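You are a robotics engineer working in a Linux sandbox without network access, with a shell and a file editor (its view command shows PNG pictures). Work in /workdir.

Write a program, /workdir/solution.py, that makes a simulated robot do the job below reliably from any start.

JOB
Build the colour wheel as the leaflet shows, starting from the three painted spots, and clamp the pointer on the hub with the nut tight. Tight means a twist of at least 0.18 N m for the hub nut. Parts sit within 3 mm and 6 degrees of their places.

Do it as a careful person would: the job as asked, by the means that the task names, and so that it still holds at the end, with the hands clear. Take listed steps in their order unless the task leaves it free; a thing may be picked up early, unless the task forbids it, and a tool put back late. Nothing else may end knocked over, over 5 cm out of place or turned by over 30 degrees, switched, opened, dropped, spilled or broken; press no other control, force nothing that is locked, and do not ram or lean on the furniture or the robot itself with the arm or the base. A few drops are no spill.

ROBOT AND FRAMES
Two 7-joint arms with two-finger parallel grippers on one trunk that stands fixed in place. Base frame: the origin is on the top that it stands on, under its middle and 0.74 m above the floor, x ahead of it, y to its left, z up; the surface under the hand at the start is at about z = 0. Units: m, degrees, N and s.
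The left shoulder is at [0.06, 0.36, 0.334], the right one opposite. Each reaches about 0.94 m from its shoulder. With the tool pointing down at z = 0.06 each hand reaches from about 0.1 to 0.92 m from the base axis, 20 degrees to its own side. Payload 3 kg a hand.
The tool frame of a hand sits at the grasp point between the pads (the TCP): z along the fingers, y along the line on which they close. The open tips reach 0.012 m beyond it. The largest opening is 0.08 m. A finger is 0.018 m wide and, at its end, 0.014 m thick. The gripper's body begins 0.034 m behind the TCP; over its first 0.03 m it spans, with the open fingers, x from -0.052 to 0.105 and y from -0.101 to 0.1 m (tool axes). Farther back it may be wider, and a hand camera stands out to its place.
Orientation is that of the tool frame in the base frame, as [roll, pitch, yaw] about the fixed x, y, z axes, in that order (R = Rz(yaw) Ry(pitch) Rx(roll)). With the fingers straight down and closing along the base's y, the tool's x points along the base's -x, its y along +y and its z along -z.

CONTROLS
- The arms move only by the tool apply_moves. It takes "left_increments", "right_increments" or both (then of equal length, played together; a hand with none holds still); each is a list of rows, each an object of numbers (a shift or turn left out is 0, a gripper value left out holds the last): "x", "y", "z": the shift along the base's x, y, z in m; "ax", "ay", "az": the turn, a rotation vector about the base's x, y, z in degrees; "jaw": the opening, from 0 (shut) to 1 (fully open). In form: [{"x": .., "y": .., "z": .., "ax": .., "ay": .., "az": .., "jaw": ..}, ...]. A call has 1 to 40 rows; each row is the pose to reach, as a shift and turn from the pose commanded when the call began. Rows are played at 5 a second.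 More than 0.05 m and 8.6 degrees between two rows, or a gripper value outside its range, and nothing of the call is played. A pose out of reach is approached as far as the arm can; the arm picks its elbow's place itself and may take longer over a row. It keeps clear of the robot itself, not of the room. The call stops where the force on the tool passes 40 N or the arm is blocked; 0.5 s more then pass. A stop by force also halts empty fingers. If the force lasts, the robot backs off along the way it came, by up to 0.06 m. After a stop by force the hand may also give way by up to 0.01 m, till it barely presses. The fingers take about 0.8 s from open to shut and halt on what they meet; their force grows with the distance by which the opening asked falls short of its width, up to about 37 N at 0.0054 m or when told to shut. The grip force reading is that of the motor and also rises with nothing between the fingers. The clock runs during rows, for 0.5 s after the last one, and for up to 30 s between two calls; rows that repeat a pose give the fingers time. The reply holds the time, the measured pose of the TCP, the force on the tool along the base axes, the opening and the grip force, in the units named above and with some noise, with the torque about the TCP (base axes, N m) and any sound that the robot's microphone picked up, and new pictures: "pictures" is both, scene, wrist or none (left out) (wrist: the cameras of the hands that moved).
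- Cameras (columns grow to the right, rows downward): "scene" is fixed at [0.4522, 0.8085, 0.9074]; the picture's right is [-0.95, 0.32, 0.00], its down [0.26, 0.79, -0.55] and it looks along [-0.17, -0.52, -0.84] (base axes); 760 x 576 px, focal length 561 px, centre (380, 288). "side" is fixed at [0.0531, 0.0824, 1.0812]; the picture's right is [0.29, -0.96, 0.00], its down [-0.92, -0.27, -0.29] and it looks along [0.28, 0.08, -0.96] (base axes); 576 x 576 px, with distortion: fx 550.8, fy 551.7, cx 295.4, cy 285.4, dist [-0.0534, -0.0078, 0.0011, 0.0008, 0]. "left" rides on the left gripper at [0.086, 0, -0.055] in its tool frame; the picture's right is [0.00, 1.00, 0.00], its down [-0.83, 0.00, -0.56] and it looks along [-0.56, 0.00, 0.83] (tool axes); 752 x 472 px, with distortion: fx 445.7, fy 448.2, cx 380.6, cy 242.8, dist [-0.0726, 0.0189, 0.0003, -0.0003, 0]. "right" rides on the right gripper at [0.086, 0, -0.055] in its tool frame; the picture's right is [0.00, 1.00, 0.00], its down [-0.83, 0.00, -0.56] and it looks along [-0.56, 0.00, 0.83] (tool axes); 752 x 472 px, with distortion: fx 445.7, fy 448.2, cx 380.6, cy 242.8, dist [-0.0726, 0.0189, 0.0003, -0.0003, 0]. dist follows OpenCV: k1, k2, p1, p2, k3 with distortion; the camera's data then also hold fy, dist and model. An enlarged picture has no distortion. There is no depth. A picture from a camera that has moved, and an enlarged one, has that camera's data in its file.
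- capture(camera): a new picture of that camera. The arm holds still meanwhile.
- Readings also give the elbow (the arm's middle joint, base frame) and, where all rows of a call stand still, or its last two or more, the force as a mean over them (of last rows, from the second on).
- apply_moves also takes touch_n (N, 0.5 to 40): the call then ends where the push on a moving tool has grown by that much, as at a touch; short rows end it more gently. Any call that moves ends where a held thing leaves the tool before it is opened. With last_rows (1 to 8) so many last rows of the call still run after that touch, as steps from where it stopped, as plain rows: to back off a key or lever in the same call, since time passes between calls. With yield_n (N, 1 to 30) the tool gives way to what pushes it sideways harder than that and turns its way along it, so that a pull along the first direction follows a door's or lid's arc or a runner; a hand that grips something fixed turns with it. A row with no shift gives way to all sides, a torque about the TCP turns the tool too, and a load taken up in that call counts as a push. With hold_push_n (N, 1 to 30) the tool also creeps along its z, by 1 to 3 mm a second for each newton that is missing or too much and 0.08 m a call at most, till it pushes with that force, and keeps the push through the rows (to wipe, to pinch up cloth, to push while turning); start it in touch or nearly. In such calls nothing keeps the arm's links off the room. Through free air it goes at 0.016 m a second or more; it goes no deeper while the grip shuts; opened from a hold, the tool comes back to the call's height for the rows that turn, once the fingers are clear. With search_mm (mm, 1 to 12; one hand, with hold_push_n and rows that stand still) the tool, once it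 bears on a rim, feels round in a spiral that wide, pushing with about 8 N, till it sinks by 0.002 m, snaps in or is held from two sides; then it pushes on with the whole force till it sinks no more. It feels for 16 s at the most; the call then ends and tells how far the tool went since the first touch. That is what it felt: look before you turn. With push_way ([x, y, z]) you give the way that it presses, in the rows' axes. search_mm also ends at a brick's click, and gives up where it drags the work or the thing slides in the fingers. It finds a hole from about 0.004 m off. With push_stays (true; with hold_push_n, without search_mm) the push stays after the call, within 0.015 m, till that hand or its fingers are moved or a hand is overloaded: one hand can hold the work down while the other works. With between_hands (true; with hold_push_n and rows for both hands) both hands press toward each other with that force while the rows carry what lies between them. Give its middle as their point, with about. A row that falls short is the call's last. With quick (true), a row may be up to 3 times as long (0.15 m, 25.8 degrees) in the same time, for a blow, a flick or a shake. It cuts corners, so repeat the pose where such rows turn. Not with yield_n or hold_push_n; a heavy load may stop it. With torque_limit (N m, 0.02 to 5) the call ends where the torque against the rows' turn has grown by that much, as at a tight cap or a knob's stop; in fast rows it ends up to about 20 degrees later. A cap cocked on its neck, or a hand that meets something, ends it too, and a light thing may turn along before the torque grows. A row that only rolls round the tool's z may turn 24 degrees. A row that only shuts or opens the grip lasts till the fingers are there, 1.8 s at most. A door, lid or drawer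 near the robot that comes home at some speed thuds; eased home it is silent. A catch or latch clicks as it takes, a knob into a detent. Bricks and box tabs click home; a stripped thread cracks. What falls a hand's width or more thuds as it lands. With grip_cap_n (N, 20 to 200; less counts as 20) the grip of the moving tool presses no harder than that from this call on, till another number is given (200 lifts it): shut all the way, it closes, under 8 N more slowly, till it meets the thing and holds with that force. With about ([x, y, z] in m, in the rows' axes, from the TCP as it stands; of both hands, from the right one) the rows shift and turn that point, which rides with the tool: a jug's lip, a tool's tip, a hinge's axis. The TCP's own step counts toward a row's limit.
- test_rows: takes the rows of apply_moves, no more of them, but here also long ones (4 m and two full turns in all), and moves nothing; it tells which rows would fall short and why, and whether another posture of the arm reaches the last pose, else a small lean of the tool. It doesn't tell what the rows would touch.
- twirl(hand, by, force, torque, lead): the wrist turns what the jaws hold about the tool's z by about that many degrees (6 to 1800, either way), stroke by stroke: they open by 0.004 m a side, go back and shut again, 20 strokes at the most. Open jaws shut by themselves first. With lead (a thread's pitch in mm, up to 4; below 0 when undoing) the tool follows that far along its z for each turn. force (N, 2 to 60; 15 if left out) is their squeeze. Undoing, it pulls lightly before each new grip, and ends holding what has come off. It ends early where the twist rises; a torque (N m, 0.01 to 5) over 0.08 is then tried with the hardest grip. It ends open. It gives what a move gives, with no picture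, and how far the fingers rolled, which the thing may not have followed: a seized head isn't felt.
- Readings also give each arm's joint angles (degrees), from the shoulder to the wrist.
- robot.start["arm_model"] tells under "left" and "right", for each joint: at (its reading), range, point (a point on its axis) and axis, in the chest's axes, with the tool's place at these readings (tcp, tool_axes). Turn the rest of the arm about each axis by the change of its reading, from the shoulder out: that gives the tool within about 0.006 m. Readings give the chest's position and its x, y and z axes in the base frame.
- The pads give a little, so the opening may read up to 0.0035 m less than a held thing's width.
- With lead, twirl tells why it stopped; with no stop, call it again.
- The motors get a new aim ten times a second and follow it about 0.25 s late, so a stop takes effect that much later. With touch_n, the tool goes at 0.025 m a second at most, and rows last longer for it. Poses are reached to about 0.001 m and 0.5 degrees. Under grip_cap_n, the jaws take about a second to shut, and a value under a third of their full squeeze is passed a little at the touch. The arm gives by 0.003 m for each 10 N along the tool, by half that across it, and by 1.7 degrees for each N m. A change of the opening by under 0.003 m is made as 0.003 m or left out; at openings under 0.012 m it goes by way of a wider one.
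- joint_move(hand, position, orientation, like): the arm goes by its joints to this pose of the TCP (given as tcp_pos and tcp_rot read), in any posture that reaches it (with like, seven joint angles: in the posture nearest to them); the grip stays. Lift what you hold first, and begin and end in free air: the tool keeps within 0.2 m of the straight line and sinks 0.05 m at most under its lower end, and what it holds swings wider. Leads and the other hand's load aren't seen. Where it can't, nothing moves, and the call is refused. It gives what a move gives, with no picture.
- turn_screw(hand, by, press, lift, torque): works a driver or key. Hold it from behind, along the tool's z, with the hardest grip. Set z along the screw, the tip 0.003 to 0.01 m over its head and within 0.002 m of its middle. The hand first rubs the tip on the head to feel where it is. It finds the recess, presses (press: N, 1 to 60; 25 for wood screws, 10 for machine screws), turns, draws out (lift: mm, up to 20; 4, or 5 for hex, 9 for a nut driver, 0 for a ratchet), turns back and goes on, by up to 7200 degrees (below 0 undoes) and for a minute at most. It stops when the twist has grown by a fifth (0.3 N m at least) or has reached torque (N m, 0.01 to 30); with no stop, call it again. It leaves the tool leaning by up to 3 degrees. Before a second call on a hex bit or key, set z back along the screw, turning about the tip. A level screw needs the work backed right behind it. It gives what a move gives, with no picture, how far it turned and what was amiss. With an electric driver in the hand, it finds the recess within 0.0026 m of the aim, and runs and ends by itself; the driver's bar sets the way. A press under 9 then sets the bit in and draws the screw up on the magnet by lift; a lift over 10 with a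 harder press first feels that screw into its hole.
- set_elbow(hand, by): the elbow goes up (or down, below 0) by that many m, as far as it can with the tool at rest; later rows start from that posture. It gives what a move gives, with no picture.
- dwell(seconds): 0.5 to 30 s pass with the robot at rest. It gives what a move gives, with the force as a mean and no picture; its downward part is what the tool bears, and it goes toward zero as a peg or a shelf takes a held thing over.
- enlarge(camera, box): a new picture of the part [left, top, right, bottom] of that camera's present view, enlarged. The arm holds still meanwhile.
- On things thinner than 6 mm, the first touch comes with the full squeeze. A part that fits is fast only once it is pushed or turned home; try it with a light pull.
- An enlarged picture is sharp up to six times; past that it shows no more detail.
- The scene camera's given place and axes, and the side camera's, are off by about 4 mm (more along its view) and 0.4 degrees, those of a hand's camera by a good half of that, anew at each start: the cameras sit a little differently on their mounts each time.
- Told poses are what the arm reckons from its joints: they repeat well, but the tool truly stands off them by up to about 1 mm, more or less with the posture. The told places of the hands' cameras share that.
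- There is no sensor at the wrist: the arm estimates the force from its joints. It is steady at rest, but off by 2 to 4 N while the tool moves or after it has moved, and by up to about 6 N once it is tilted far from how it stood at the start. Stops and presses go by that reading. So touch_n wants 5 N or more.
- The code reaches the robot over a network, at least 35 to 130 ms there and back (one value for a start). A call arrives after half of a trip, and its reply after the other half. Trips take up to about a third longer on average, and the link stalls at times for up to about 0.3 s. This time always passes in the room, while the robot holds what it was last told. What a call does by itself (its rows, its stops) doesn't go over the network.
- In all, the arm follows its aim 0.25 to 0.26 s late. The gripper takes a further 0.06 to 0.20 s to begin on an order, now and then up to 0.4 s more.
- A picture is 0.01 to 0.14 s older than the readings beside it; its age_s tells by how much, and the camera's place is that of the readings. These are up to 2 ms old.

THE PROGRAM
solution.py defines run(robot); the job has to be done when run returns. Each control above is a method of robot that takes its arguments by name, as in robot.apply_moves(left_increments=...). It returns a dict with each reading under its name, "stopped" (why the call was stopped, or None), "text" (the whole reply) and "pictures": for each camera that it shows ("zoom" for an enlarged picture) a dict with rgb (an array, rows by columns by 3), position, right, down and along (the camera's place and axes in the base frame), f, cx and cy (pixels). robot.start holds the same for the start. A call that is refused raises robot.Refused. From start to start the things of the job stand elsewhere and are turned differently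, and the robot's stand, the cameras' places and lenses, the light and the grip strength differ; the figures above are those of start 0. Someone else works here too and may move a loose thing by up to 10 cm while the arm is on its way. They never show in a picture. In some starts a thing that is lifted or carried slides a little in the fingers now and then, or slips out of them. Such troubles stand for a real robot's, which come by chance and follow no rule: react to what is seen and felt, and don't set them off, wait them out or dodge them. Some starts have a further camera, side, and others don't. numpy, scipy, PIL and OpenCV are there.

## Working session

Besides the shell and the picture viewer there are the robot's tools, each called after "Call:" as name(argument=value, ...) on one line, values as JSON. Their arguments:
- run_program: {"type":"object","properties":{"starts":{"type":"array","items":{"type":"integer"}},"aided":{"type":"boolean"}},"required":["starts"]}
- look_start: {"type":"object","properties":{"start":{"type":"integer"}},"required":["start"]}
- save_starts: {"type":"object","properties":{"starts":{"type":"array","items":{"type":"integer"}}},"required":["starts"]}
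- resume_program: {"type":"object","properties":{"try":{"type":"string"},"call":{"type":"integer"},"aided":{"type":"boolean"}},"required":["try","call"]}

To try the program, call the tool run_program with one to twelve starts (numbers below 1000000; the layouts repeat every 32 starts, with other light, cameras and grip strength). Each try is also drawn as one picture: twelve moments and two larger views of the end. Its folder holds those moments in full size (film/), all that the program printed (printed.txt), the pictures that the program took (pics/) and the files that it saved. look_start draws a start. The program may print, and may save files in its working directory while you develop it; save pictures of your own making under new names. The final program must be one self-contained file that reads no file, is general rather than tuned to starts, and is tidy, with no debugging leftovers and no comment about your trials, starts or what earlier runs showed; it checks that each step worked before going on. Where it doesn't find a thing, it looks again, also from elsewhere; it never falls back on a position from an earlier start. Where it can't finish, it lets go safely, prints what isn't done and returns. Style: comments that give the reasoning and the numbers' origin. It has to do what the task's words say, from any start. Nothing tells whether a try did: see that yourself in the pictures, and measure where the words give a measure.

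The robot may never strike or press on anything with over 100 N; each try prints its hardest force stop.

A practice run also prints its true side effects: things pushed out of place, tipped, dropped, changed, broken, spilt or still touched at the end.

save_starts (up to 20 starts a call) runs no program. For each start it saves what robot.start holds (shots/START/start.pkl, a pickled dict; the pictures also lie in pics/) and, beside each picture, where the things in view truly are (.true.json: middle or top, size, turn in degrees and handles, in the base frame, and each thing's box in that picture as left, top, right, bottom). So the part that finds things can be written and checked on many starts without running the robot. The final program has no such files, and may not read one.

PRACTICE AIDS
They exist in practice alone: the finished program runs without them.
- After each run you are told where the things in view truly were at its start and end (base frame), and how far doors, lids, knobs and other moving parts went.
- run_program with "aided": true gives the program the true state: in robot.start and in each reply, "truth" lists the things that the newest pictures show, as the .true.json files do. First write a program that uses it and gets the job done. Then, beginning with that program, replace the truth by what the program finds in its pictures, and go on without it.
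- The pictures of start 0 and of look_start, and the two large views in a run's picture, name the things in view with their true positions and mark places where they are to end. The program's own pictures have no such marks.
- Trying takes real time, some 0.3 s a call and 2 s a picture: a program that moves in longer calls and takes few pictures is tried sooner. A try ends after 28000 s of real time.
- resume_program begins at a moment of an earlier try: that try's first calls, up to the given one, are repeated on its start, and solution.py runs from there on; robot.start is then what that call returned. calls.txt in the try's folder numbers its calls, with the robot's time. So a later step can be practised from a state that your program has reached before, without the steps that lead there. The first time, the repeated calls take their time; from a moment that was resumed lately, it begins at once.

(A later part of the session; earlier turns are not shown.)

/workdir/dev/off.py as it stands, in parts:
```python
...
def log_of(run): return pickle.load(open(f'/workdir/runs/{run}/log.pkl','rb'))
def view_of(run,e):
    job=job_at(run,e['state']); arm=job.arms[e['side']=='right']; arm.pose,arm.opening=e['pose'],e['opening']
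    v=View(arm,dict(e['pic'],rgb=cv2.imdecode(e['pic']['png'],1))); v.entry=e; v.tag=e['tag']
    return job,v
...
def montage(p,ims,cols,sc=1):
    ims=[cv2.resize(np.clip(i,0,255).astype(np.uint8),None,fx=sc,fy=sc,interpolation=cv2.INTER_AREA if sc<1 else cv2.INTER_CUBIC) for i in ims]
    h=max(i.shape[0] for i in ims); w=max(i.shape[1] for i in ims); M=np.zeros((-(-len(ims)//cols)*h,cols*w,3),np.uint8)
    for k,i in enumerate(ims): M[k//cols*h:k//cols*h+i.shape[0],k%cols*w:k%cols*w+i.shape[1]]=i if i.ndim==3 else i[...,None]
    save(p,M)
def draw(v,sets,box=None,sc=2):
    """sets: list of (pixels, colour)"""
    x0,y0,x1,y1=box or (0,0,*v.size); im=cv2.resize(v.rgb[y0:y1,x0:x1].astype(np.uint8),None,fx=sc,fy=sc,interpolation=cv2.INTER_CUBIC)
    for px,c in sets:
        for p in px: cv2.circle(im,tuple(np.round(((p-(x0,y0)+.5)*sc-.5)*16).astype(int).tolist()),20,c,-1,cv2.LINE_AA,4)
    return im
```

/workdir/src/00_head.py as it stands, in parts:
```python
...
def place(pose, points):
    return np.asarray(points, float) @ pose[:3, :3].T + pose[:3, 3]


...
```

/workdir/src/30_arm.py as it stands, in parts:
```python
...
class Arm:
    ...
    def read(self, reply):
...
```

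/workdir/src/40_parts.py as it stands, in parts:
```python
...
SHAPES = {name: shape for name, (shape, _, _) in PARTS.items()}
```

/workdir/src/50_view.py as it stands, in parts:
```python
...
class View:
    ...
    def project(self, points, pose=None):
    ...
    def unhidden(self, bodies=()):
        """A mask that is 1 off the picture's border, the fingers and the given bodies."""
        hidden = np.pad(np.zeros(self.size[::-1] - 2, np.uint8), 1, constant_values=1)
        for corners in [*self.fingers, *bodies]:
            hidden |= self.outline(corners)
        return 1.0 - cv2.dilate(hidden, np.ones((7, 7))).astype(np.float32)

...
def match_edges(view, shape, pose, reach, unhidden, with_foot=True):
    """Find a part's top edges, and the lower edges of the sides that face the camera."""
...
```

```bash
cd /workdir; grep -v " part \| state \| disc n\| down \| shut \| align \| pick \|stopped in row" runs/023_start10/notes.txt | cut -c1-230 | sed -n 4,175p | sed 's/ name=/ /; s/pose=([^)]*) //' 
```

```text
38 74s c43 plan red arm=right cost=0.00 firm=True
47 119s c45 held red q=0.98 first=0 d=[-1.12 -0.09 0.49 1.08 0.06 0.19] TRUE err [0.10 0.78 0.79] yaw 0.3 tilt 0
49 121s c45 held red q=0.92 first=0 d=[0.53 0.09 -0.41 -1.04 -0.02 -0.27] TRUE err [-0.38 1.44 -0.12] yaw 0.5 tilt 1
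51 123s c45 in left=-0.68 off=[-0.00 0.39 0.68 0.00 -0.01 0.10] force=[-1.30 -0.40 0.70] q=[61 29 1.30 130 -1.70 21 -86]
54 126s c45 check red q=1.00 lift=0.91 d=[0.02 0.15 0.13 0.88 -0.76 0.17] TRUE err [-0.18 1.03 0.36] yaw 0.1 tilt 0
54 126s c45 plan blue arm=right cost=30.00 firm=True
62 143s c47 split share=0.50 q=[52 24 -7.70 131 -82 7.70 12] goal=[71 41 -0.33 98 -12 33 50]
64 147s c47 held blue q=0.94 first=0 d=[0.07 -1.19 0.16 0.71 -0.28 0.24] TRUE err [-0.63 0.68 0.59] yaw 0.2 tilt 1
66 149s c47 held blue q=0.96 first=0 d=[-0.01 -0.33 -0.36 -0.76 -0.12 -0.11] TRUE err [0.42 0.41 0.84] yaw -0.4 tilt 1
68 151s c47 in left=-0.33 off=[-0.35 0.48 0.39 -0.05 0.30 -0.20] force=[-0.10 0.90 1.90] q=[70 47 0.10 96 -13 30 51]
71 154s c47 check blue q=1.00 lift=0.56 d=[-0.05 0.26 0.34 0.46 0.09 0.05] TRUE err [-0.42 0.30 0.85] yaw -0.1 tilt 0
71 154s c48 turns score=[1.40 1.45 1.50 1.55 1.60 1.65 1.70 1.75 1.80 1.85 1.90 0.95 0.00 0.95 1.90 1.85 1.80 1.75 1.70 1.65 1.60 1.55 1.50 1.45 1.40] angles=[-130 -120 -110 -100 -90 -80 -70 -60 -50 -40 -30 -20 -9.96 0.04 10 20 30
76 162s c49 rib left=-0.45 angle=-19.96
79 165s c49 turned d=-0.20 by=-19.80
82 168s c49 plan yellow arm=left cost=119.97 firm=False
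91 189s c51 split share=0.30 q=[-31 11 32 156 106 -6.30 20] goal=[0.09 11 12 148 -0.49 31 12]
92 191s c51 split share=0.50 q=[-16 11 22 152 52 12 17] goal=[0.09 11 12 148 -0.49 31 12]
96 200s c51 put yellow left=-1.10 TRUE err [-0.17 0.00 0.22] yaw 0.0 tilt 0
98 203s c51 plan yellow arm=left cost=24.00 firm=True
107 216s c52 held yellow q=0.94 first=0 d=[0.43 -0.20 -0.06 0.49 0.06 0.02] TRUE err [0.03 -0.36 0.05] yaw -0.1 tilt 0
109 218s c52 held yellow q=1.00 first=0 d=[0.23 0.11 -0.44 -0.79 -0.10 -0.28] TRUE err [0.17 -0.91 -0.23] yaw -0.3 tilt 1
111 220s c52 in left=-0.51 off=[0.14 -0.01 0.51 -0.02 -0.07 0.20] force=[-0.90 0.60 -1.00] q=[27 22 0.20 146 -1.30 12 -82]
114 223s c53 check yellow q=1.00 lift=0.33 d=[-0.06 0.15 0.14 0.16 0.35 -0.29] TRUE err [-0.14 0.33 0.09] yaw -0.0 tilt 0
116 227s c53 check red q=1.00 lift=-1.51 d=[0.85 0.32 -1.78 -0.38 -0.14 0.01] TRUE err [-0.86 -0.85 -1.59] yaw 0.1 tilt 0
116 227s c53 check blue q=1.00 lift=0.17 d=[-0.02 -0.35 -0.01 0.19 0.31 0.25] TRUE err [0.05 -0.82 -0.08] yaw 0.4 tilt 0
116 227s c53 check yellow q=1.00 lift=-0.05 d=[-0.34 0.03 -0.42 -0.01 -0.99 -0.10] TRUE err [-0.12 -0.48 -1.13] yaw -0.0 tilt 0
116 227s c53 plan orange arm=left cost=0.00 firm=True
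125 240s c54 held orange q=1.00 first=0 d=[-0.10 0.11 0.77 -0.89 0.01 -0.21] TRUE err [-0.48 -0.15 0.87] yaw -0.3 tilt 0
127 242s c54 held orange q=1.00 first=0 d=[0.23 0.17 0.01 -0.41 0.04 0.15] TRUE err [-0.29 0.41 0.58] yaw -0.6 tilt 1
129 243s c54 in left=1.33 off=[-0.00 -0.39 -1.33 0.01 -0.22 0.04] force=[-1.90 1.60 3.30] q=[42 19 -2.10 153 -4.10 7.30 55]
132 247s c54 check orange q=1.00 lift=0.22 d=[0.02 -0.09 0.11 0.14 -0.09 0.06] TRUE err [-0.84 -0.35 0.40] yaw 0.3 tilt 0
132 247s c54 plan violet arm=left cost=0.00 firm=True
141 263s c56 split share=0.50 q=[66 16 -28 145 -74 4.60 35] goal=[74 11 -50 157 -152 -18 68]
142 264s c56 split share=0.50 q=[68 13 -37 152 -109 -5.90 47] goal=[74 11 -50 157 -152 -18 68]
144 267s c56 held violet q=1.00 first=0 d=[-0.65 -0.57 -0.86 -1.04 -0.17 -0.32] TRUE err [-0.70 -0.09 0.33] yaw 0.1 tilt 1
146 269s c56 held violet q=0.98 first=0 d=[-0.27 -0.20 0.71 -0.25 -0.04 -0.22] TRUE err [-0.12 0.06 1.14] yaw -0.2 tilt 1
148 270s c56 in left=-0.13 off=[0.56 -0.01 0.12 -0.08 0.14 0.27] force=[-0.20 -0.30 -1.80] q=[28 16 -13 160 -130 -6.20 37]
151 274s c56 check violet q=0.97 lift=-0.35 d=[0.18 0.26 -0.69 0.39 -0.34 0.08] TRUE err [-0.57 0.44 -0.43] yaw -0.0 tilt 0
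151 274s c56 plan green arm=left cost=0.00 firm=True
160 289s c57 held green q=1.00 first=0 d=[0.26 0.05 -0.65 1.49 -0.16 0.30]
162 291s c57 held green q=0.98 first=0 d=[0.08 0.32 -0.14 0.28 -0.06 0.33]
164 293s c57 in left=0.87 off=[-0.39 0.15 -0.86 0.19 0.09 -0.06] force=[0.00 0.50 -0.40] q=[11 17 2.80 157 5.80 5.10 -42]
167 295s c57 check green q=1.00 lift=0.78 d=[-0.03 -0.63 -0.15 1.38 -0.43 -0.23]
169 299s c58 check red q=1.00 lift=-1.92 d=[0.83 0.32 -2.00 -0.17 0.07 0.08] TRUE err [-0.62 -0.90 -1.52] yaw 0.2 tilt 0
169 299s c58 check blue q=1.00 lift=-0.11 d=[-0.05 -0.25 -0.31 -0.13 0.42 0.15] TRUE err [0.27 -0.96 -0.17] yaw 0.2 tilt 0
169 299s c58 check yellow q=1.00 lift=-0.13 d=[-0.41 0.04 -0.73 -0.37 -1.07 -0.21] TRUE err [0.02 -0.63 -1.38] yaw -0.1 tilt 0
169 299s c58 check orange q=1.00 lift=0.37 d=[0.05 0.21 0.15 0.25 -0.22 0.17] TRUE err [-0.33 -0.64 -0.01] yaw 0.2 tilt 0
169 299s c58 check violet q=1.00 lift=-2.97 d=[1.78 -0.46 -3.75 0.90 -0.76 0.16] TRUE err [-1.54 0.18 -3.11] yaw 0.2 tilt 0
169 299s c58 check green q=0.97 lift=2.99 d=[-0.63 -0.58 1.96 1.40 -0.64 0.37]
171 302s c58 check green q=1.00 lift=4.43 d=[-0.26 -0.33 3.09 2.00 -0.59 -0.33]
173 306s c58 check green q=1.00 lift=8.32 d=[-0.30 -0.70 2.83 7.95 -2.81 -0.02]
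173 306s c58 SETBACK why=the green is not in its place
177 314s c63 plan green arm=left cost=24.00 firm=True
186 329s c64 held green q=0.96 first=5 d=[0.63 -5.31 -1.15 6.51 -0.73 0.11]
188 331s c64 held green q=1.00 first=0 d=[-0.36 0.78 0.23 0.42 0.13 0.55]
190 333s c64 in left=-0.76 off=[-0.45 -0.51 0.82 0.05 -0.06 0.01] force=[1.30 -0.10 -2.60] q=[-2.00 18 16 158 16 -1.40 -53]
193 336s c64 check green q=1.00 lift=1.46 d=[-0.17 0.20 0.47 1.42 -0.49 0.26]
195 340s c64 check red q=1.00 lift=-1.91 d=[0.86 0.29 -2.11 -0.33 -0.05 -0.01] TRUE err [-0.82 -0.99 -1.59] yaw 0.1 tilt 0
195 340s c64 check blue q=1.00 lift=0.05 d=[-0.11 -0.46 -0.07 0.06 0.27 0.12] TRUE err [0.16 -1.01 -0.02] yaw 0.3 tilt 0
195 340s c64 check yellow q=1.00 lift=-0.20 d=[-0.33 -0.07 -0.57 -0.05 -0.95 -0.22] TRUE err [-0.11 -0.65 -1.05] yaw -0.1 tilt 0
195 340s c64 check orange q=1.00 lift=0.34 d=[0.06 0.19 0.25 0.11 -0.07 0.09] TRUE err [-0.47 -0.64 0.26] yaw 0.2 tilt 0
195 340s c64 check violet q=1.00 lift=-2.80 d=[1.75 -0.56 -3.64 0.94 -0.86 0.11] TRUE err [-1.72 0.14 -3.09] yaw 0.2 tilt 0
195 340s c64 check green q=1.00 lift=4.29 d=[-1.47 0.80 3.34 -0.62 -1.64 -0.22]
197 343s c64 check green q=1.00 lift=2.49 d=[-0.47 -0.12 1.94 0.11 1.40 0.17]
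197 343s c65 plan yellow-orange arm=left cost=0.00 firm=True
206 358s c66 split share=0.30 q=[14 15 -29 148 -104 -11 -14] goal=[32 11 1.22 149 -0.32 19 -106]
207 360s c66 split share=0.30 q=[18 14 -19 148 -71 -1.30 -43] goal=[32 11 1.22 149 -0.32 19 -106]
209 363s c66 held yellow-orange q=0.98 first=0 d=[0.55 -0.61 -0.11 0.30 0.23 0.12] TRUE err [-0.83 -0.57 0.39] yaw 0.1 tilt 0
211 365s c66 held yellow-orange q=1.00 first=0 d=[-0.09 0.42 -0.35 -0.55 -0.06 -0.24] TRUE err [-0.16 -0.06 -0.45] yaw -0.1 tilt 0
213 367s c66 in left=0.74 off=[0.17 0.02 -0.74 -0.19 -0.02 0.04] force=[-1.50 2.70 2.80] q=[31 21 1.60 148 -4.50 11 -103]
216 370s c66 check yellow-orange q=1.00 lift=-0.09 d=[0.11 0.01 -0.28 -0.30 0.22 -0.19] TRUE err [-0.11 0.30 -0.31] yaw 0.1 tilt 0
216 370s c67 plan red-orange arm=left cost=0.00 firm=True
225 385s c68 held red-orange q=1.00 first=0 d=[-0.05 -0.16 0.15 1.23 0.05 0.27] TRUE err [-0.14 0.37 0.25] yaw 0.7 tilt 1
227 387s c68 held red-orange q=0.91 first=0 d=[0.08 0.45 -0.55 -1.14 0.06 -0.20] TRUE err [-0.46 0.37 -0.40] yaw -0.2 tilt 1
229 389s c68 in left=1.63 off=[0.26 0.34 -1.63 -0.28 0.03 -0.04] force=[2.10 3.00 -1.80] q=[48 15 -1.60 160 4.50 4.80 -158]
232 392s c68 check red-orange q=1.00 lift=0.54 d=[-0.21 -0.19 0.18 0.51 -0.18 0.29] TRUE err [0.32 0.04 0.15] yaw 0.5 tilt 0
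232 392s c68 plan red-violet arm=left cost=0.00 firm=True
240 406s c69 split share=0.50 q=[7.50 7.00 14 159 74 -3.10 -49] goal=[8.37 14 43 151 151 -21 -2.00]
241 407s c69 split share=0.50 q=[4.60 11 33 156 111 -12 -23] goal=[8.37 14 43 151 151 -21 -2.00]
243 410s c70 held red-violet q=1.00 first=0 d=[-0.62 0.11 0.08 0.93 0.03 0.27] TRUE err [-0.56 0.24 0.48] yaw 0.5 tilt 0
245 411s c70 held red-violet q=0.98 first=0 d=[-0.01 0.62 0.23 0.53 -0.00 0.16] TRUE err [-0.25 -0.51 1.31] yaw 0.2 tilt 1
247 414s c70 in left=-0.33 off=[-0.55 -0.65 0.35 0.15 0.22 -0.15] force=[-0.30 -1.20 0.40] q=[33 21 24 153 133 -12 22]
250 417s c70 check red-violet q=1.00 lift=0.13 d=[0.01 -0.08 -0.20 0.32 -0.42 -0.01] TRUE err [-0.47 0.13 0.32] yaw 0.1 tilt 0
250 417s c70 plan blue-violet arm=left cost=30.00 firm=True
259 435s c71 split share=0.30 q=[-18 12 -16 154 -107 -14 3.90] goal=[12 7.50 -2.05 158 7.84 10 -24]
260 437s c71 split share=0.50 q=[-2.10 9.60 -10 156 -51 -2.30 -9.00] goal=[12 7.50 -2.05 158 7.84 10 -24]
262 442s c71 split share=0.50 q=[24 6.90 2.10 160 71 -2.50 -38] goal=[43 6.37 -0.48 162 136 -14 -54]
264 445s c71 held blue-violet q=1.00 first=0 d=[-0.27 -0.27 0.29 -0.31 0.02 -0.42] TRUE err [0.14 0.75 -0.28] yaw -0.5 tilt 0
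266 447s c71 held blue-violet q=1.00 first=0 d=[0.04 -0.08 0.21 -0.13 0.04 -0.15] TRUE err [0.18 0.68 0.12] yaw 0.0 tilt 1
268 449s c71 in left=0.93 off=[-0.60 -0.48 -0.84 0.03 0.27 0.13] force=[0.20 -0.20 -2.00] q=[77 20 -29 162 128 0.50 -38]
271 452s c72 check blue-violet q=1.00 lift=0.30 d=[0.00 0.39 0.12 -0.09 -0.33 0.19] TRUE err [-0.39 0.12 0.03] yaw 0.2 tilt 0
271 452s c72 plan blue-green arm=left cost=24.00 firm=True
280 470s c73 held blue-green q=0.96 first=0 d=[0.17 -0.65 0.07 0.59 0.27 0.41]
282 472s c73 held blue-green q=0.96 first=0 d=[-0.05 -0.01 0.07 0.13 0.14 -0.19]
284 474s c73 in left=2.65 off=[-0.78 0.41 -2.64 -0.20 -0.26 0.06] force=[-0.80 -1.20 -0.20] q=[8.70 14 -0.20 164 -7.70 0.70 -4.20]
285 491s c73 searched left=0.55 off=[2.42 -3.12 -0.60 -0.05 -0.25 -2.74] force=[0.60 9.90 6.40]
288 494s c73 check blue-green q=1.00 lift=0.64 d=[-0.11 0.06 0.27 -0.48 -0.28 0.89]
288 494s c74 plan yellow-green arm=left cost=54.00 firm=True
298 510s c75 held yellow-green q=0.94 first=3 d=[0.48 -4.95 0.76 1.26 -0.04 0.17]
300 512s c75 held yellow-green q=0.93 first=9 d=[0.18 5.32 0.33 -0.68 -0.02 0.00]
302 514s c75 in left=0.10 off=[-0.21 0.17 -0.14 -0.01 0.16 -0.27] force=[-0.40 -0.30 1.30] q=[14 20 9.30 149 50 7.30 74]
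305 517s c75 check yellow-green q=1.00 lift=0.85 d=[-0.04 -0.10 0.55 -0.29 -0.38 -0.15]
307 520s c75 check red q=1.00 lift=-1.12 d=[0.34 0.35 -1.47 -0.30 -0.49 0.08] TRUE err [-0.39 -1.41 -2.12] yaw 0.1 tilt 0
307 520s c75 check blue q=1.00 lift=2.01 d=[-0.56 -0.36 1.64 0.10 0.91 0.13] TRUE err [0.43 -1.23 0.95] yaw 0.2 tilt 0
307 520s c75 check yellow q=1.00 lift=0.85 d=[-0.42 -0.26 0.51 -0.38 -0.35 -0.04] TRUE err [0.16 -0.61 -0.44] yaw -0.0 tilt 0
307 520s c75 check orange q=1.00 lift=1.94 d=[-0.46 0.06 1.75 -0.07 0.47 -0.04] TRUE err [-0.15 -0.18 0.91] yaw -0.0 tilt 0
307 520s c75 check violet q=1.00 lift=-1.98 d=[1.33 -0.42 -2.85 0.81 -1.14 0.26] TRUE err [-1.04 -0.10 -3.42] yaw 0.3 tilt 0
307 520s c75 check green q=1.00 lift=0.79 d=[-0.10 0.14 -0.34 0.16 -2.85 0.07]
307 520s c75 check yellow-orange q=1.00 lift=1.93 d=[-0.31 -0.03 1.77 -0.04 0.41 -0.11] TRUE err [-0.60 -0.14 0.86] yaw -0.1 tilt 0
307 520s c75 check red-orange q=1.00 lift=1.24 d=[-0.66 0.07 1.06 0.04 0.45 0.13] TRUE err [-0.05 -0.22 0.32] yaw 0.2 tilt 0
307 520s c75 check red-violet q=1.00 lift=-2.14 d=[1.07 0.07 -3.07 -0.51 -1.78 -0.01] TRUE err [-1.85 -0.39 -3.65] yaw 0.0 tilt 0
307 520s c75 check blue-violet q=1.00 lift=-0.26 d=[0.26 -0.11 -0.50 0.21 0.44 0.20] TRUE err [0.11 -0.73 -1.10] yaw 0.2 tilt 0
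307 520s c75 check blue-green q=1.00 lift=1.50 d=[-0.62 -0.07 1.20 -0.23 0.61 0.66]
307 520s c75 check yellow-green q=1.00 lift=-0.31 d=[-0.15 0.12 -0.56 -0.02 -0.66 0.17]
307 520s c76 plan primrose arm=left cost=0.00 firm=True
316 534s c76 held primrose q=0.98 first=0 d=[0.63 -0.33 0.19 1.27 0.10 0.05] TRUE err [-0.46 0.60 -0.01] yaw -0.1 tilt 0
318 536s c77 held primrose q=0.97 first=0 d=[0.04 -0.26 -0.29 -1.32 -0.32 -0.21] TRUE err [-0.47 -0.65 0.61] yaw 0.1 tilt 1
320 538s c77 in left=-0.04 off=[0.35 0.52 0.04 0.03 0.22 0.02] force=[-0.50 1.40 -1.00] q=[32 16 -2.80 158 5.10 6.30 -84]
323 541s c77 check primrose q=1.00 lift=0.63 d=[0.27 0.53 0.55 -0.17 0.06 -0.01] TRUE err [-0.21 0.73 -0.25] yaw 0.1 tilt 0
323 541s c77 plan peach arm=left cost=0.00 firm=True
333 556s c78 held peach q=0.97 first=0 d=[-0.00 0.36 0.06 0.87 0.02 -0.06] TRUE err [0.18 0.17 0.36] yaw 0.2 tilt 1
335 557s c78 held peach q=0.97 first=0 d=[0.29 0.24 0.23 0.05 0.01 0.03] TRUE err [0.46 -0.04 0.58] yaw -0.2 tilt 1
337 559s c78 in left=0.41 off=[0.16 -0.21 -0.41 0.07 0.51 -0.27] force=[-0.30 0.40 2.60] q=[33 16 1.20 160 -2.10 5.00 -133]
340 562s c78 check peach q=1.00 lift=-0.27 d=[0.06 -0.49 -0.73 -0.62 1.11 -0.26] TRUE err [-0.74 -0.56 -1.15] yaw -0.3 tilt 0
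340 562s c78 plan rose arm=left cost=0.00 firm=True
349 575s c79 held rose q=1.00 first=0 d=[-0.39 0.37 0.42 1.18 0.09 -0.27] TRUE err [0.39 0.34 0.73] yaw 0.6 tilt 0
351 577s c79 held rose q=1.00 first=0 d=[0.14 0.31 0.61 0.40 -0.05 0.17] TRUE err [0.29 -0.52 1.03] yaw 0.2 tilt 1
353 579s c79 in left=0.90 off=[0.52 0.52 -0.92 0.11 -0.30 0.25] force=[-0.60 2.00 0.00] q=[22 13 7.10 165 -32 4.60 -169]
356 582s c79 check rose q=1.00 lift=0.63 d=[0.16 0.46 0.41 0.37 0.45 -0.72] TRUE err [0.35 0.31 -0.04] yaw -0.6 tilt 0
356 582s c79 plan lilac arm=left cost=0.00 firm=True
364 600s c80 split share=0.50 q=[65 17 -18 142 -77 1.30 -3.10] goal=[59 17 -36 146 -154 -23 -108]
365 602s c80 split share=0.30 q=[61 17 -21 143 -99 -5.10 -36] goal=[59 17 -36 146 -154 -23 -108]
367 605s c80 held lilac q=1.00 first=0 d=[-0.11 -0.14 -0.38 0.63 0.18 0.00] TRUE err [-0.50 0.33 0.92] yaw 0.0 tilt 0
369 607s c80 held lilac q=1.00 first=0 d=[-0.38 0.21 -0.03 -0.11 0.19 0.04] TRUE err [-0.44 0.03 0.59] yaw 0.3 tilt 0
371 609s c81 in left=0.07 off=[0.18 -0.15 -0.08 0.24 -0.09 0.29] force=[1.50 1.60 2.30] q=[47 24 -25 145 -143 -16 -122]
374 612s c81 check lilac q=1.00 lift=0.30 d=[-0.12 0.03 0.12 0.03 0.66 -0.39] TRUE err [-0.58 0.14 0.02] yaw -0.3 tilt 0
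374 612s c81 plan sky arm=left cost=30.00 firm=True
383 629s c82 held sky q=0.97 first=0 d=[-0.04 -1.07 -0.36 -0.04 -0.16 0.08] TRUE err [-0.01 -0.44 1.17] yaw -0.1 tilt 0
385 631s c82 held sky q=1.00 first=0 d=[-0.14 -0.12 -0.35 -0.08 -0.03 -0.05] TRUE err [-0.11 0.05 0.51] yaw 0.4 tilt 0
387 633s c82 in left=0.34 off=[-0.27 -0.47 -0.39 -0.06 0.66 -0.25] force=[2.20 0.40 3.80] q=[23 11 1.70 164 24 15 12]
390 635s c82 check sky q=1.00 lift=-0.28 d=[-0.34 -0.45 -0.42 -0.06 0.48 0.15] TRUE err [-0.30 0.22 -0.67] yaw 0.2 tilt 0
390 635s c82 plan mint arm=left cost=0.00 firm=True
398 649s c83 split share=0.30 q=[28 11 -36 156 -102 -11 19] goal=[16 2.19 5.94 165 -1.17 13 -26]
399 651s c83 split share=0.50 q=[21 7.00 -14 160 -54 1.10 -1.40] goal=[16 2.19 5.94 165 -1.17 13 -26]
401 654s c83 held mint q=1.00 first=0 d=[0.21 -0.62 0.95 1.45 0.14 0.04] TRUE err [-0.95 -0.08 0.95] yaw 0.3 tilt 0
403 656s c84 held mint q=1.00 first=0 d=[0.30 -0.11 0.20 0.09 -0.05 0.24] TRUE err [-0.08 0.75 0.86] yaw 0.3 tilt 1
405 658s c84 in left=3.52 off=[-0.34 -0.15 -3.51 0.07 -0.31 0.20] force=[0.20 0.30 -1.40] q=[16 14 3.90 163 -5.30 1.20 -24]
406 667s c84 searched left=0.52 off=[1.14 -2.10 -0.54 -0.03 0.49 0.10] force=[-0.30 0.60 0.00]
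409 670s c84 check mint q=1.00 lift=0.74 d=[-0.11 0.22 0.67 0.07 0.20 0.18] TRUE err [-0.43 0.16 0.14] yaw -0.2 tilt 0
411 673s c84 check red q=1.00 lift=-0.64 d=[0.35 0.34 -1.23 -0.75 -0.46 -0.02] TRUE err [-0.27 -0.92 -1.96] yaw -0.4 tilt 0
411 673s c84 check blue q=1.00 lift=1.93 d=[-0.40 -0.28 1.49 0.30 0.90 0.17] TRUE err [-0.19 -1.12 0.87] yaw -0.2 tilt 0
411 673s c84 check yellow q=1.00 lift=0.14 d=[-0.19 -0.29 -0.21 -0.05 -0.87 0.02] TRUE err [-0.14 -0.66 -1.24] yaw -0.4 tilt 0
411 673s c84 check orange q=1.00 lift=2.30 d=[-0.63 0.11 2.08 -0.05 0.53 -0.00] TRUE err [-0.23 -0.34 1.11] yaw -0.4 tilt 0
411 673s c84 check violet q=1.00 lift=-1.89 d=[1.28 -0.43 -2.74 1.04 -0.70 0.21] TRUE err [-0.97 0.46 -3.29] yaw -0.2 tilt 0
411 673s c84 check green q=1.00 lift=0.78 d=[0.05 0.27 -0.53 -0.23 -3.23 0.02]
411 673s c84 check yellow-orange q=1.00 lift=2.39 d=[-0.46 0.04 2.10 -0.18 0.62 -0.23] TRUE err [-0.58 0.30 1.07] yaw -0.6 tilt 0
411 673s c84 check red-orange q=1.00 lift=1.60 d=[-0.71 0.11 1.41 0.01 0.52 0.09] TRUE err [-0.07 -0.09 0.55] yaw -0.3 tilt 0
411 673s c84 check red-violet q=1.00 lift=-2.26 d=[1.04 0.00 -3.03 0.14 -1.86 0.03] TRUE err [-1.29 -0.76 -3.64] yaw -0.4 tilt 0
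411 673s c84 check blue-violet q=0.98 lift=0.14 d=[0.23 -0.23 -0.23 0.30 0.71 0.17] TRUE err [-0.44 -0.35 -0.79] yaw -0.2 tilt 0
411 673s c84 check blue-green q=1.00 lift=1.31 d=[-0.41 0.06 0.87 0.31 0.88 0.77]
411 673s c84 check yellow-green q=1.00 lift=0.05 d=[-0.20 0.23 -0.34 0.21 -0.74 0.23]
411 673s c84 check primrose q=1.00 lift=2.22 d=[-0.20 -0.04 1.69 -0.09 -1.74 0.14] TRUE err [0.08 -0.68 0.80] yaw -0.3 tilt 0
411 673s c84 check peach q=1.00 lift=2.27 d=[-0.32 0.01 1.73 -0.16 1.85 0.05] TRUE err [0.20 -0.08 0.86] yaw -0.4 tilt 0
411 673s c84 check rose q=1.00 lift=-0.07 d=[0.17 0.36 -0.56 0.95 0.16 -0.62] TRUE err [0.52 -0.26 -1.33] yaw -0.0 tilt 0
411 673s c84 check lilac q=1.00 lift=-0.69 d=[0.04 -0.15 -1.02 0.42 -0.32 -0.36] TRUE err [0.12 0.06 -1.72] yaw 0.2 tilt 0
411 673s c84 check sky q=1.00 lift=2.22 d=[-0.51 -0.31 1.51 -0.31 2.35 0.11] TRUE err [0.43 -0.81 0.78] yaw -0.3 tilt 0
411 673s c84 check mint q=1.00 lift=1.16 d=[-0.46 -0.04 1.10 0.03 0.20 0.07] TRUE err [-0.42 -0.25 0.27] yaw -0.3 tilt 0
411 673s c84 plan pointer arm=left cost=0.00 firm=True
421 685s c85 held pointer q=1.00 first=0 d=[-0.35 -0.02 -0.15 -0.03 0.14 0.27]
423 687s c85 held pointer q=1.00 first=0 d=[-0.04 0.20 0.02 -0.06 -0.08 0.07]
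425 690s c85 in left=0.26 off=[-0.47 -0.11 -0.26 0.08 0.09 -0.19] force=[0.40 0.00 0.50] q=[27 11 1.40 166 -3.30 3.70 12]
428 693s c85 check pointer q=0.96 lift=1.22 d=[-0.15 -0.05 1.04 -0.19 0.13 -0.03]
```

View /workdir/runs/023_start10/film.png

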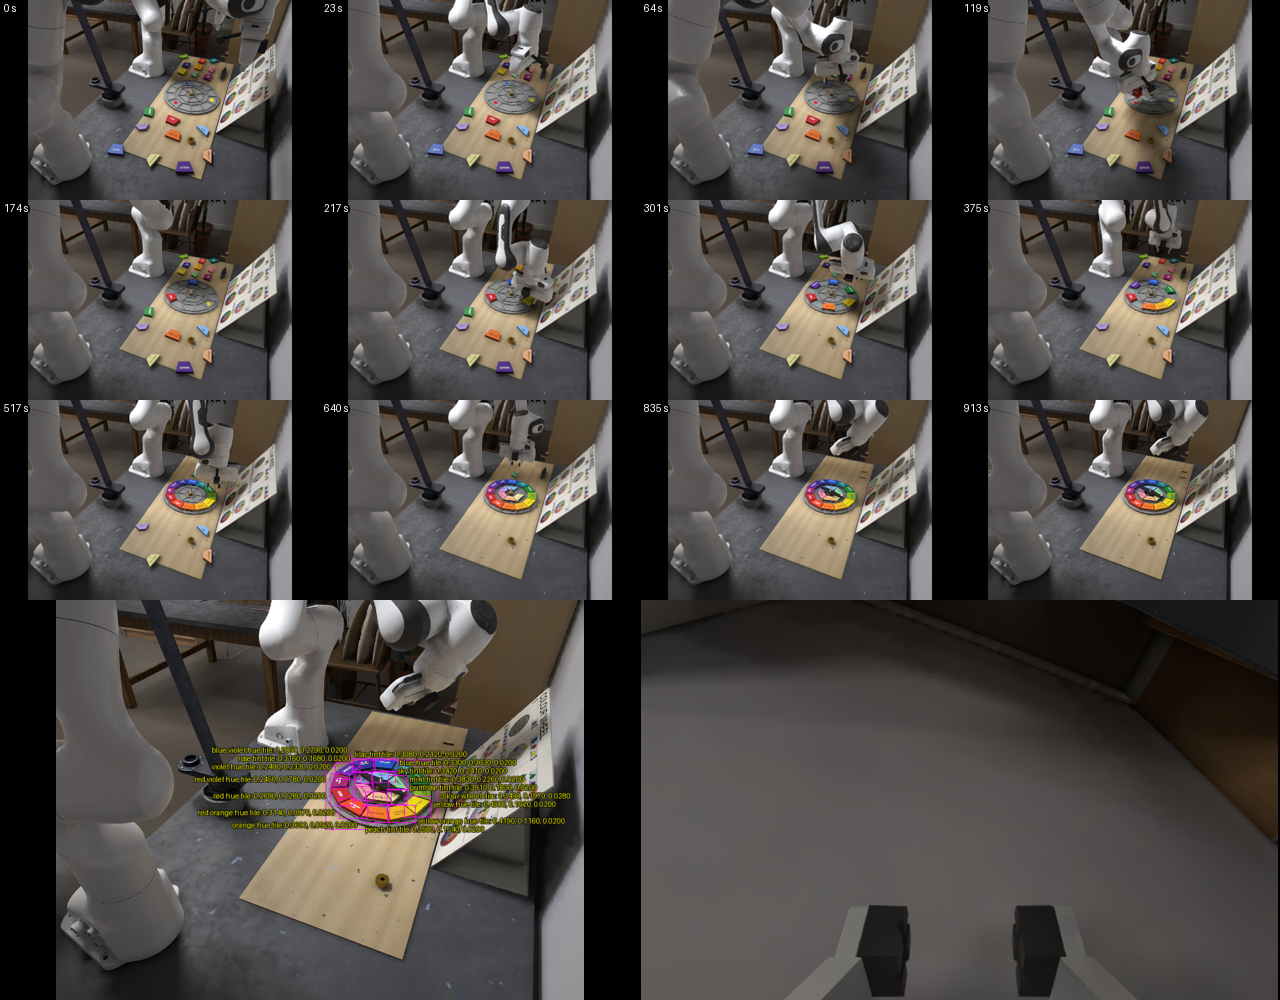

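```bash
cd /workdir && grep -n "^28[2-5] \|^40[4-6] " runs/023_start10/notes.txt | cut -c1-250; grep "^43[0-9] " runs/023_start10/notes.txt | grep -v "disc n" | cut -c1-150 | awk '{split($7,a,"="); if (a[2]<0.9 || $4!="check" || 1) print}' | sed 's/pose=([^)]*) //' | awk '{split($7,a,"="); if ($4!="check" || a[2]>2.4) print}' | head -30
cat > dev/t3.py <<'E'
exec(open('dev/off.py').read())
run=sys.argv[1]; ims=[]
want=[a.split(':') for a in sys.argv[2:]]
for e in log_of(run):
    for what,k in e.get('notes',[]):
        if [e['tag'],what,k.get('name')] in want:
            job,v=view_of(run,e); sh=SHAPES[k['name']]
            m=match_edges(v,sh,k['pose'],0.00075,v.unhidden(),what!='check')
            px=v.project(place(k['pose'],sh.corners)); c=(px.min(0)+px.max(0))/2; h=max(np.ptp(px,axis=0).max()*0.75,40)
            box=[int(max(c[0]-h,0)),int(max(c[1]-h,0)),int(min(c[0]+h,752)),int(min(c[1]+h,472))]
            ims.append(draw(v,[(v.project(place(k['pose'],sh.edge)),(0,0,255)),(m.pixels,(255,0,0))],box,460/(2*h)))
montage('dev/o.png',ims,3)
E
python3 dev/t3.py 023_start10 169:check:green 171:check:green 173:check:green 177:pick:green 180:pick:green 186:held:green 298:held:yellow-green 300:held:yellow-green 169:check:violet 167:check:green
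```

```text
287:282 472s c73 held name=blue-green q=0.96 pose=(389.4,300.8,40.4 h69.8 s0.5) first=0 d=[-0.05 -0.01 0.07 0.13 0.14 -0.19]
288:282 472s c73 disc n=82 q=0.87 step=[0.09 -0.22 0.34 -0.22 -0.02 -0.15]
289:283 473s c73 align off=[0.22 0.14 -0.26 0.20 0.14 0.07]
290:284 474s c73 stopped why=stopped in row 2 (left hand): the force on the tool changed by as much as was asked; the commanded pose now lies on the row's line, as far along as the tool got
291:284 474s c73 in left=2.65 off=[-0.78 0.41 -2.64 -0.20 -0.26 0.06] force=[-0.80 -1.20 -0.20] q=[8.70 14 -0.20 164 -7.70 0.70 -4.20]
292:285 491s c73 searched left=0.55 off=[2.42 -3.12 -0.60 -0.05 -0.25 -2.74] force=[0.60 9.90 6.40]
419:404 657s c84 align off=[0.60 -0.07 -0.13 -0.03 -0.31 0.20]
420:405 658s c84 stopped why=stopped in row 2 (left hand): the force on the tool changed by as much as was asked; the commanded pose now lies on the row's line, as far along as the tool got
421:405 658s c84 in left=3.52 off=[-0.34 -0.15 -3.51 0.07 -0.31 0.20] force=[0.20 0.30 -1.40] q=[16 14 3.90 163 -5.30 1.20 -24]
422:406 667s c84 stopped why=stopped in row 3 (left hand): it sank and bears again, or is held from two sides; the commanded pose is now the measured one
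423:406 667s c84 searched left=0.52 off=[1.14 -2.10 -0.54 -0.03 0.49 0.10] force=[-0.30 0.60 0.00]
430 696s c86 check name=pointer q=0.90 lift=3.11 d=[0.29 0.01 3.08 -0.11 -0.01 -0.06]
432 699s c86 check name=pointer q=0.90 lift=3.40 d=[0.10 -0.13 1.93 -0.12 -1.05 -0.07]
434 704s c86 check name=pointer q=0.85 lift=4.01 d=[1.41 -0.23 2.11 0.32 -1.36 -0.20]
434 704s c86 SETBACK why=the pointer is not in its place
```

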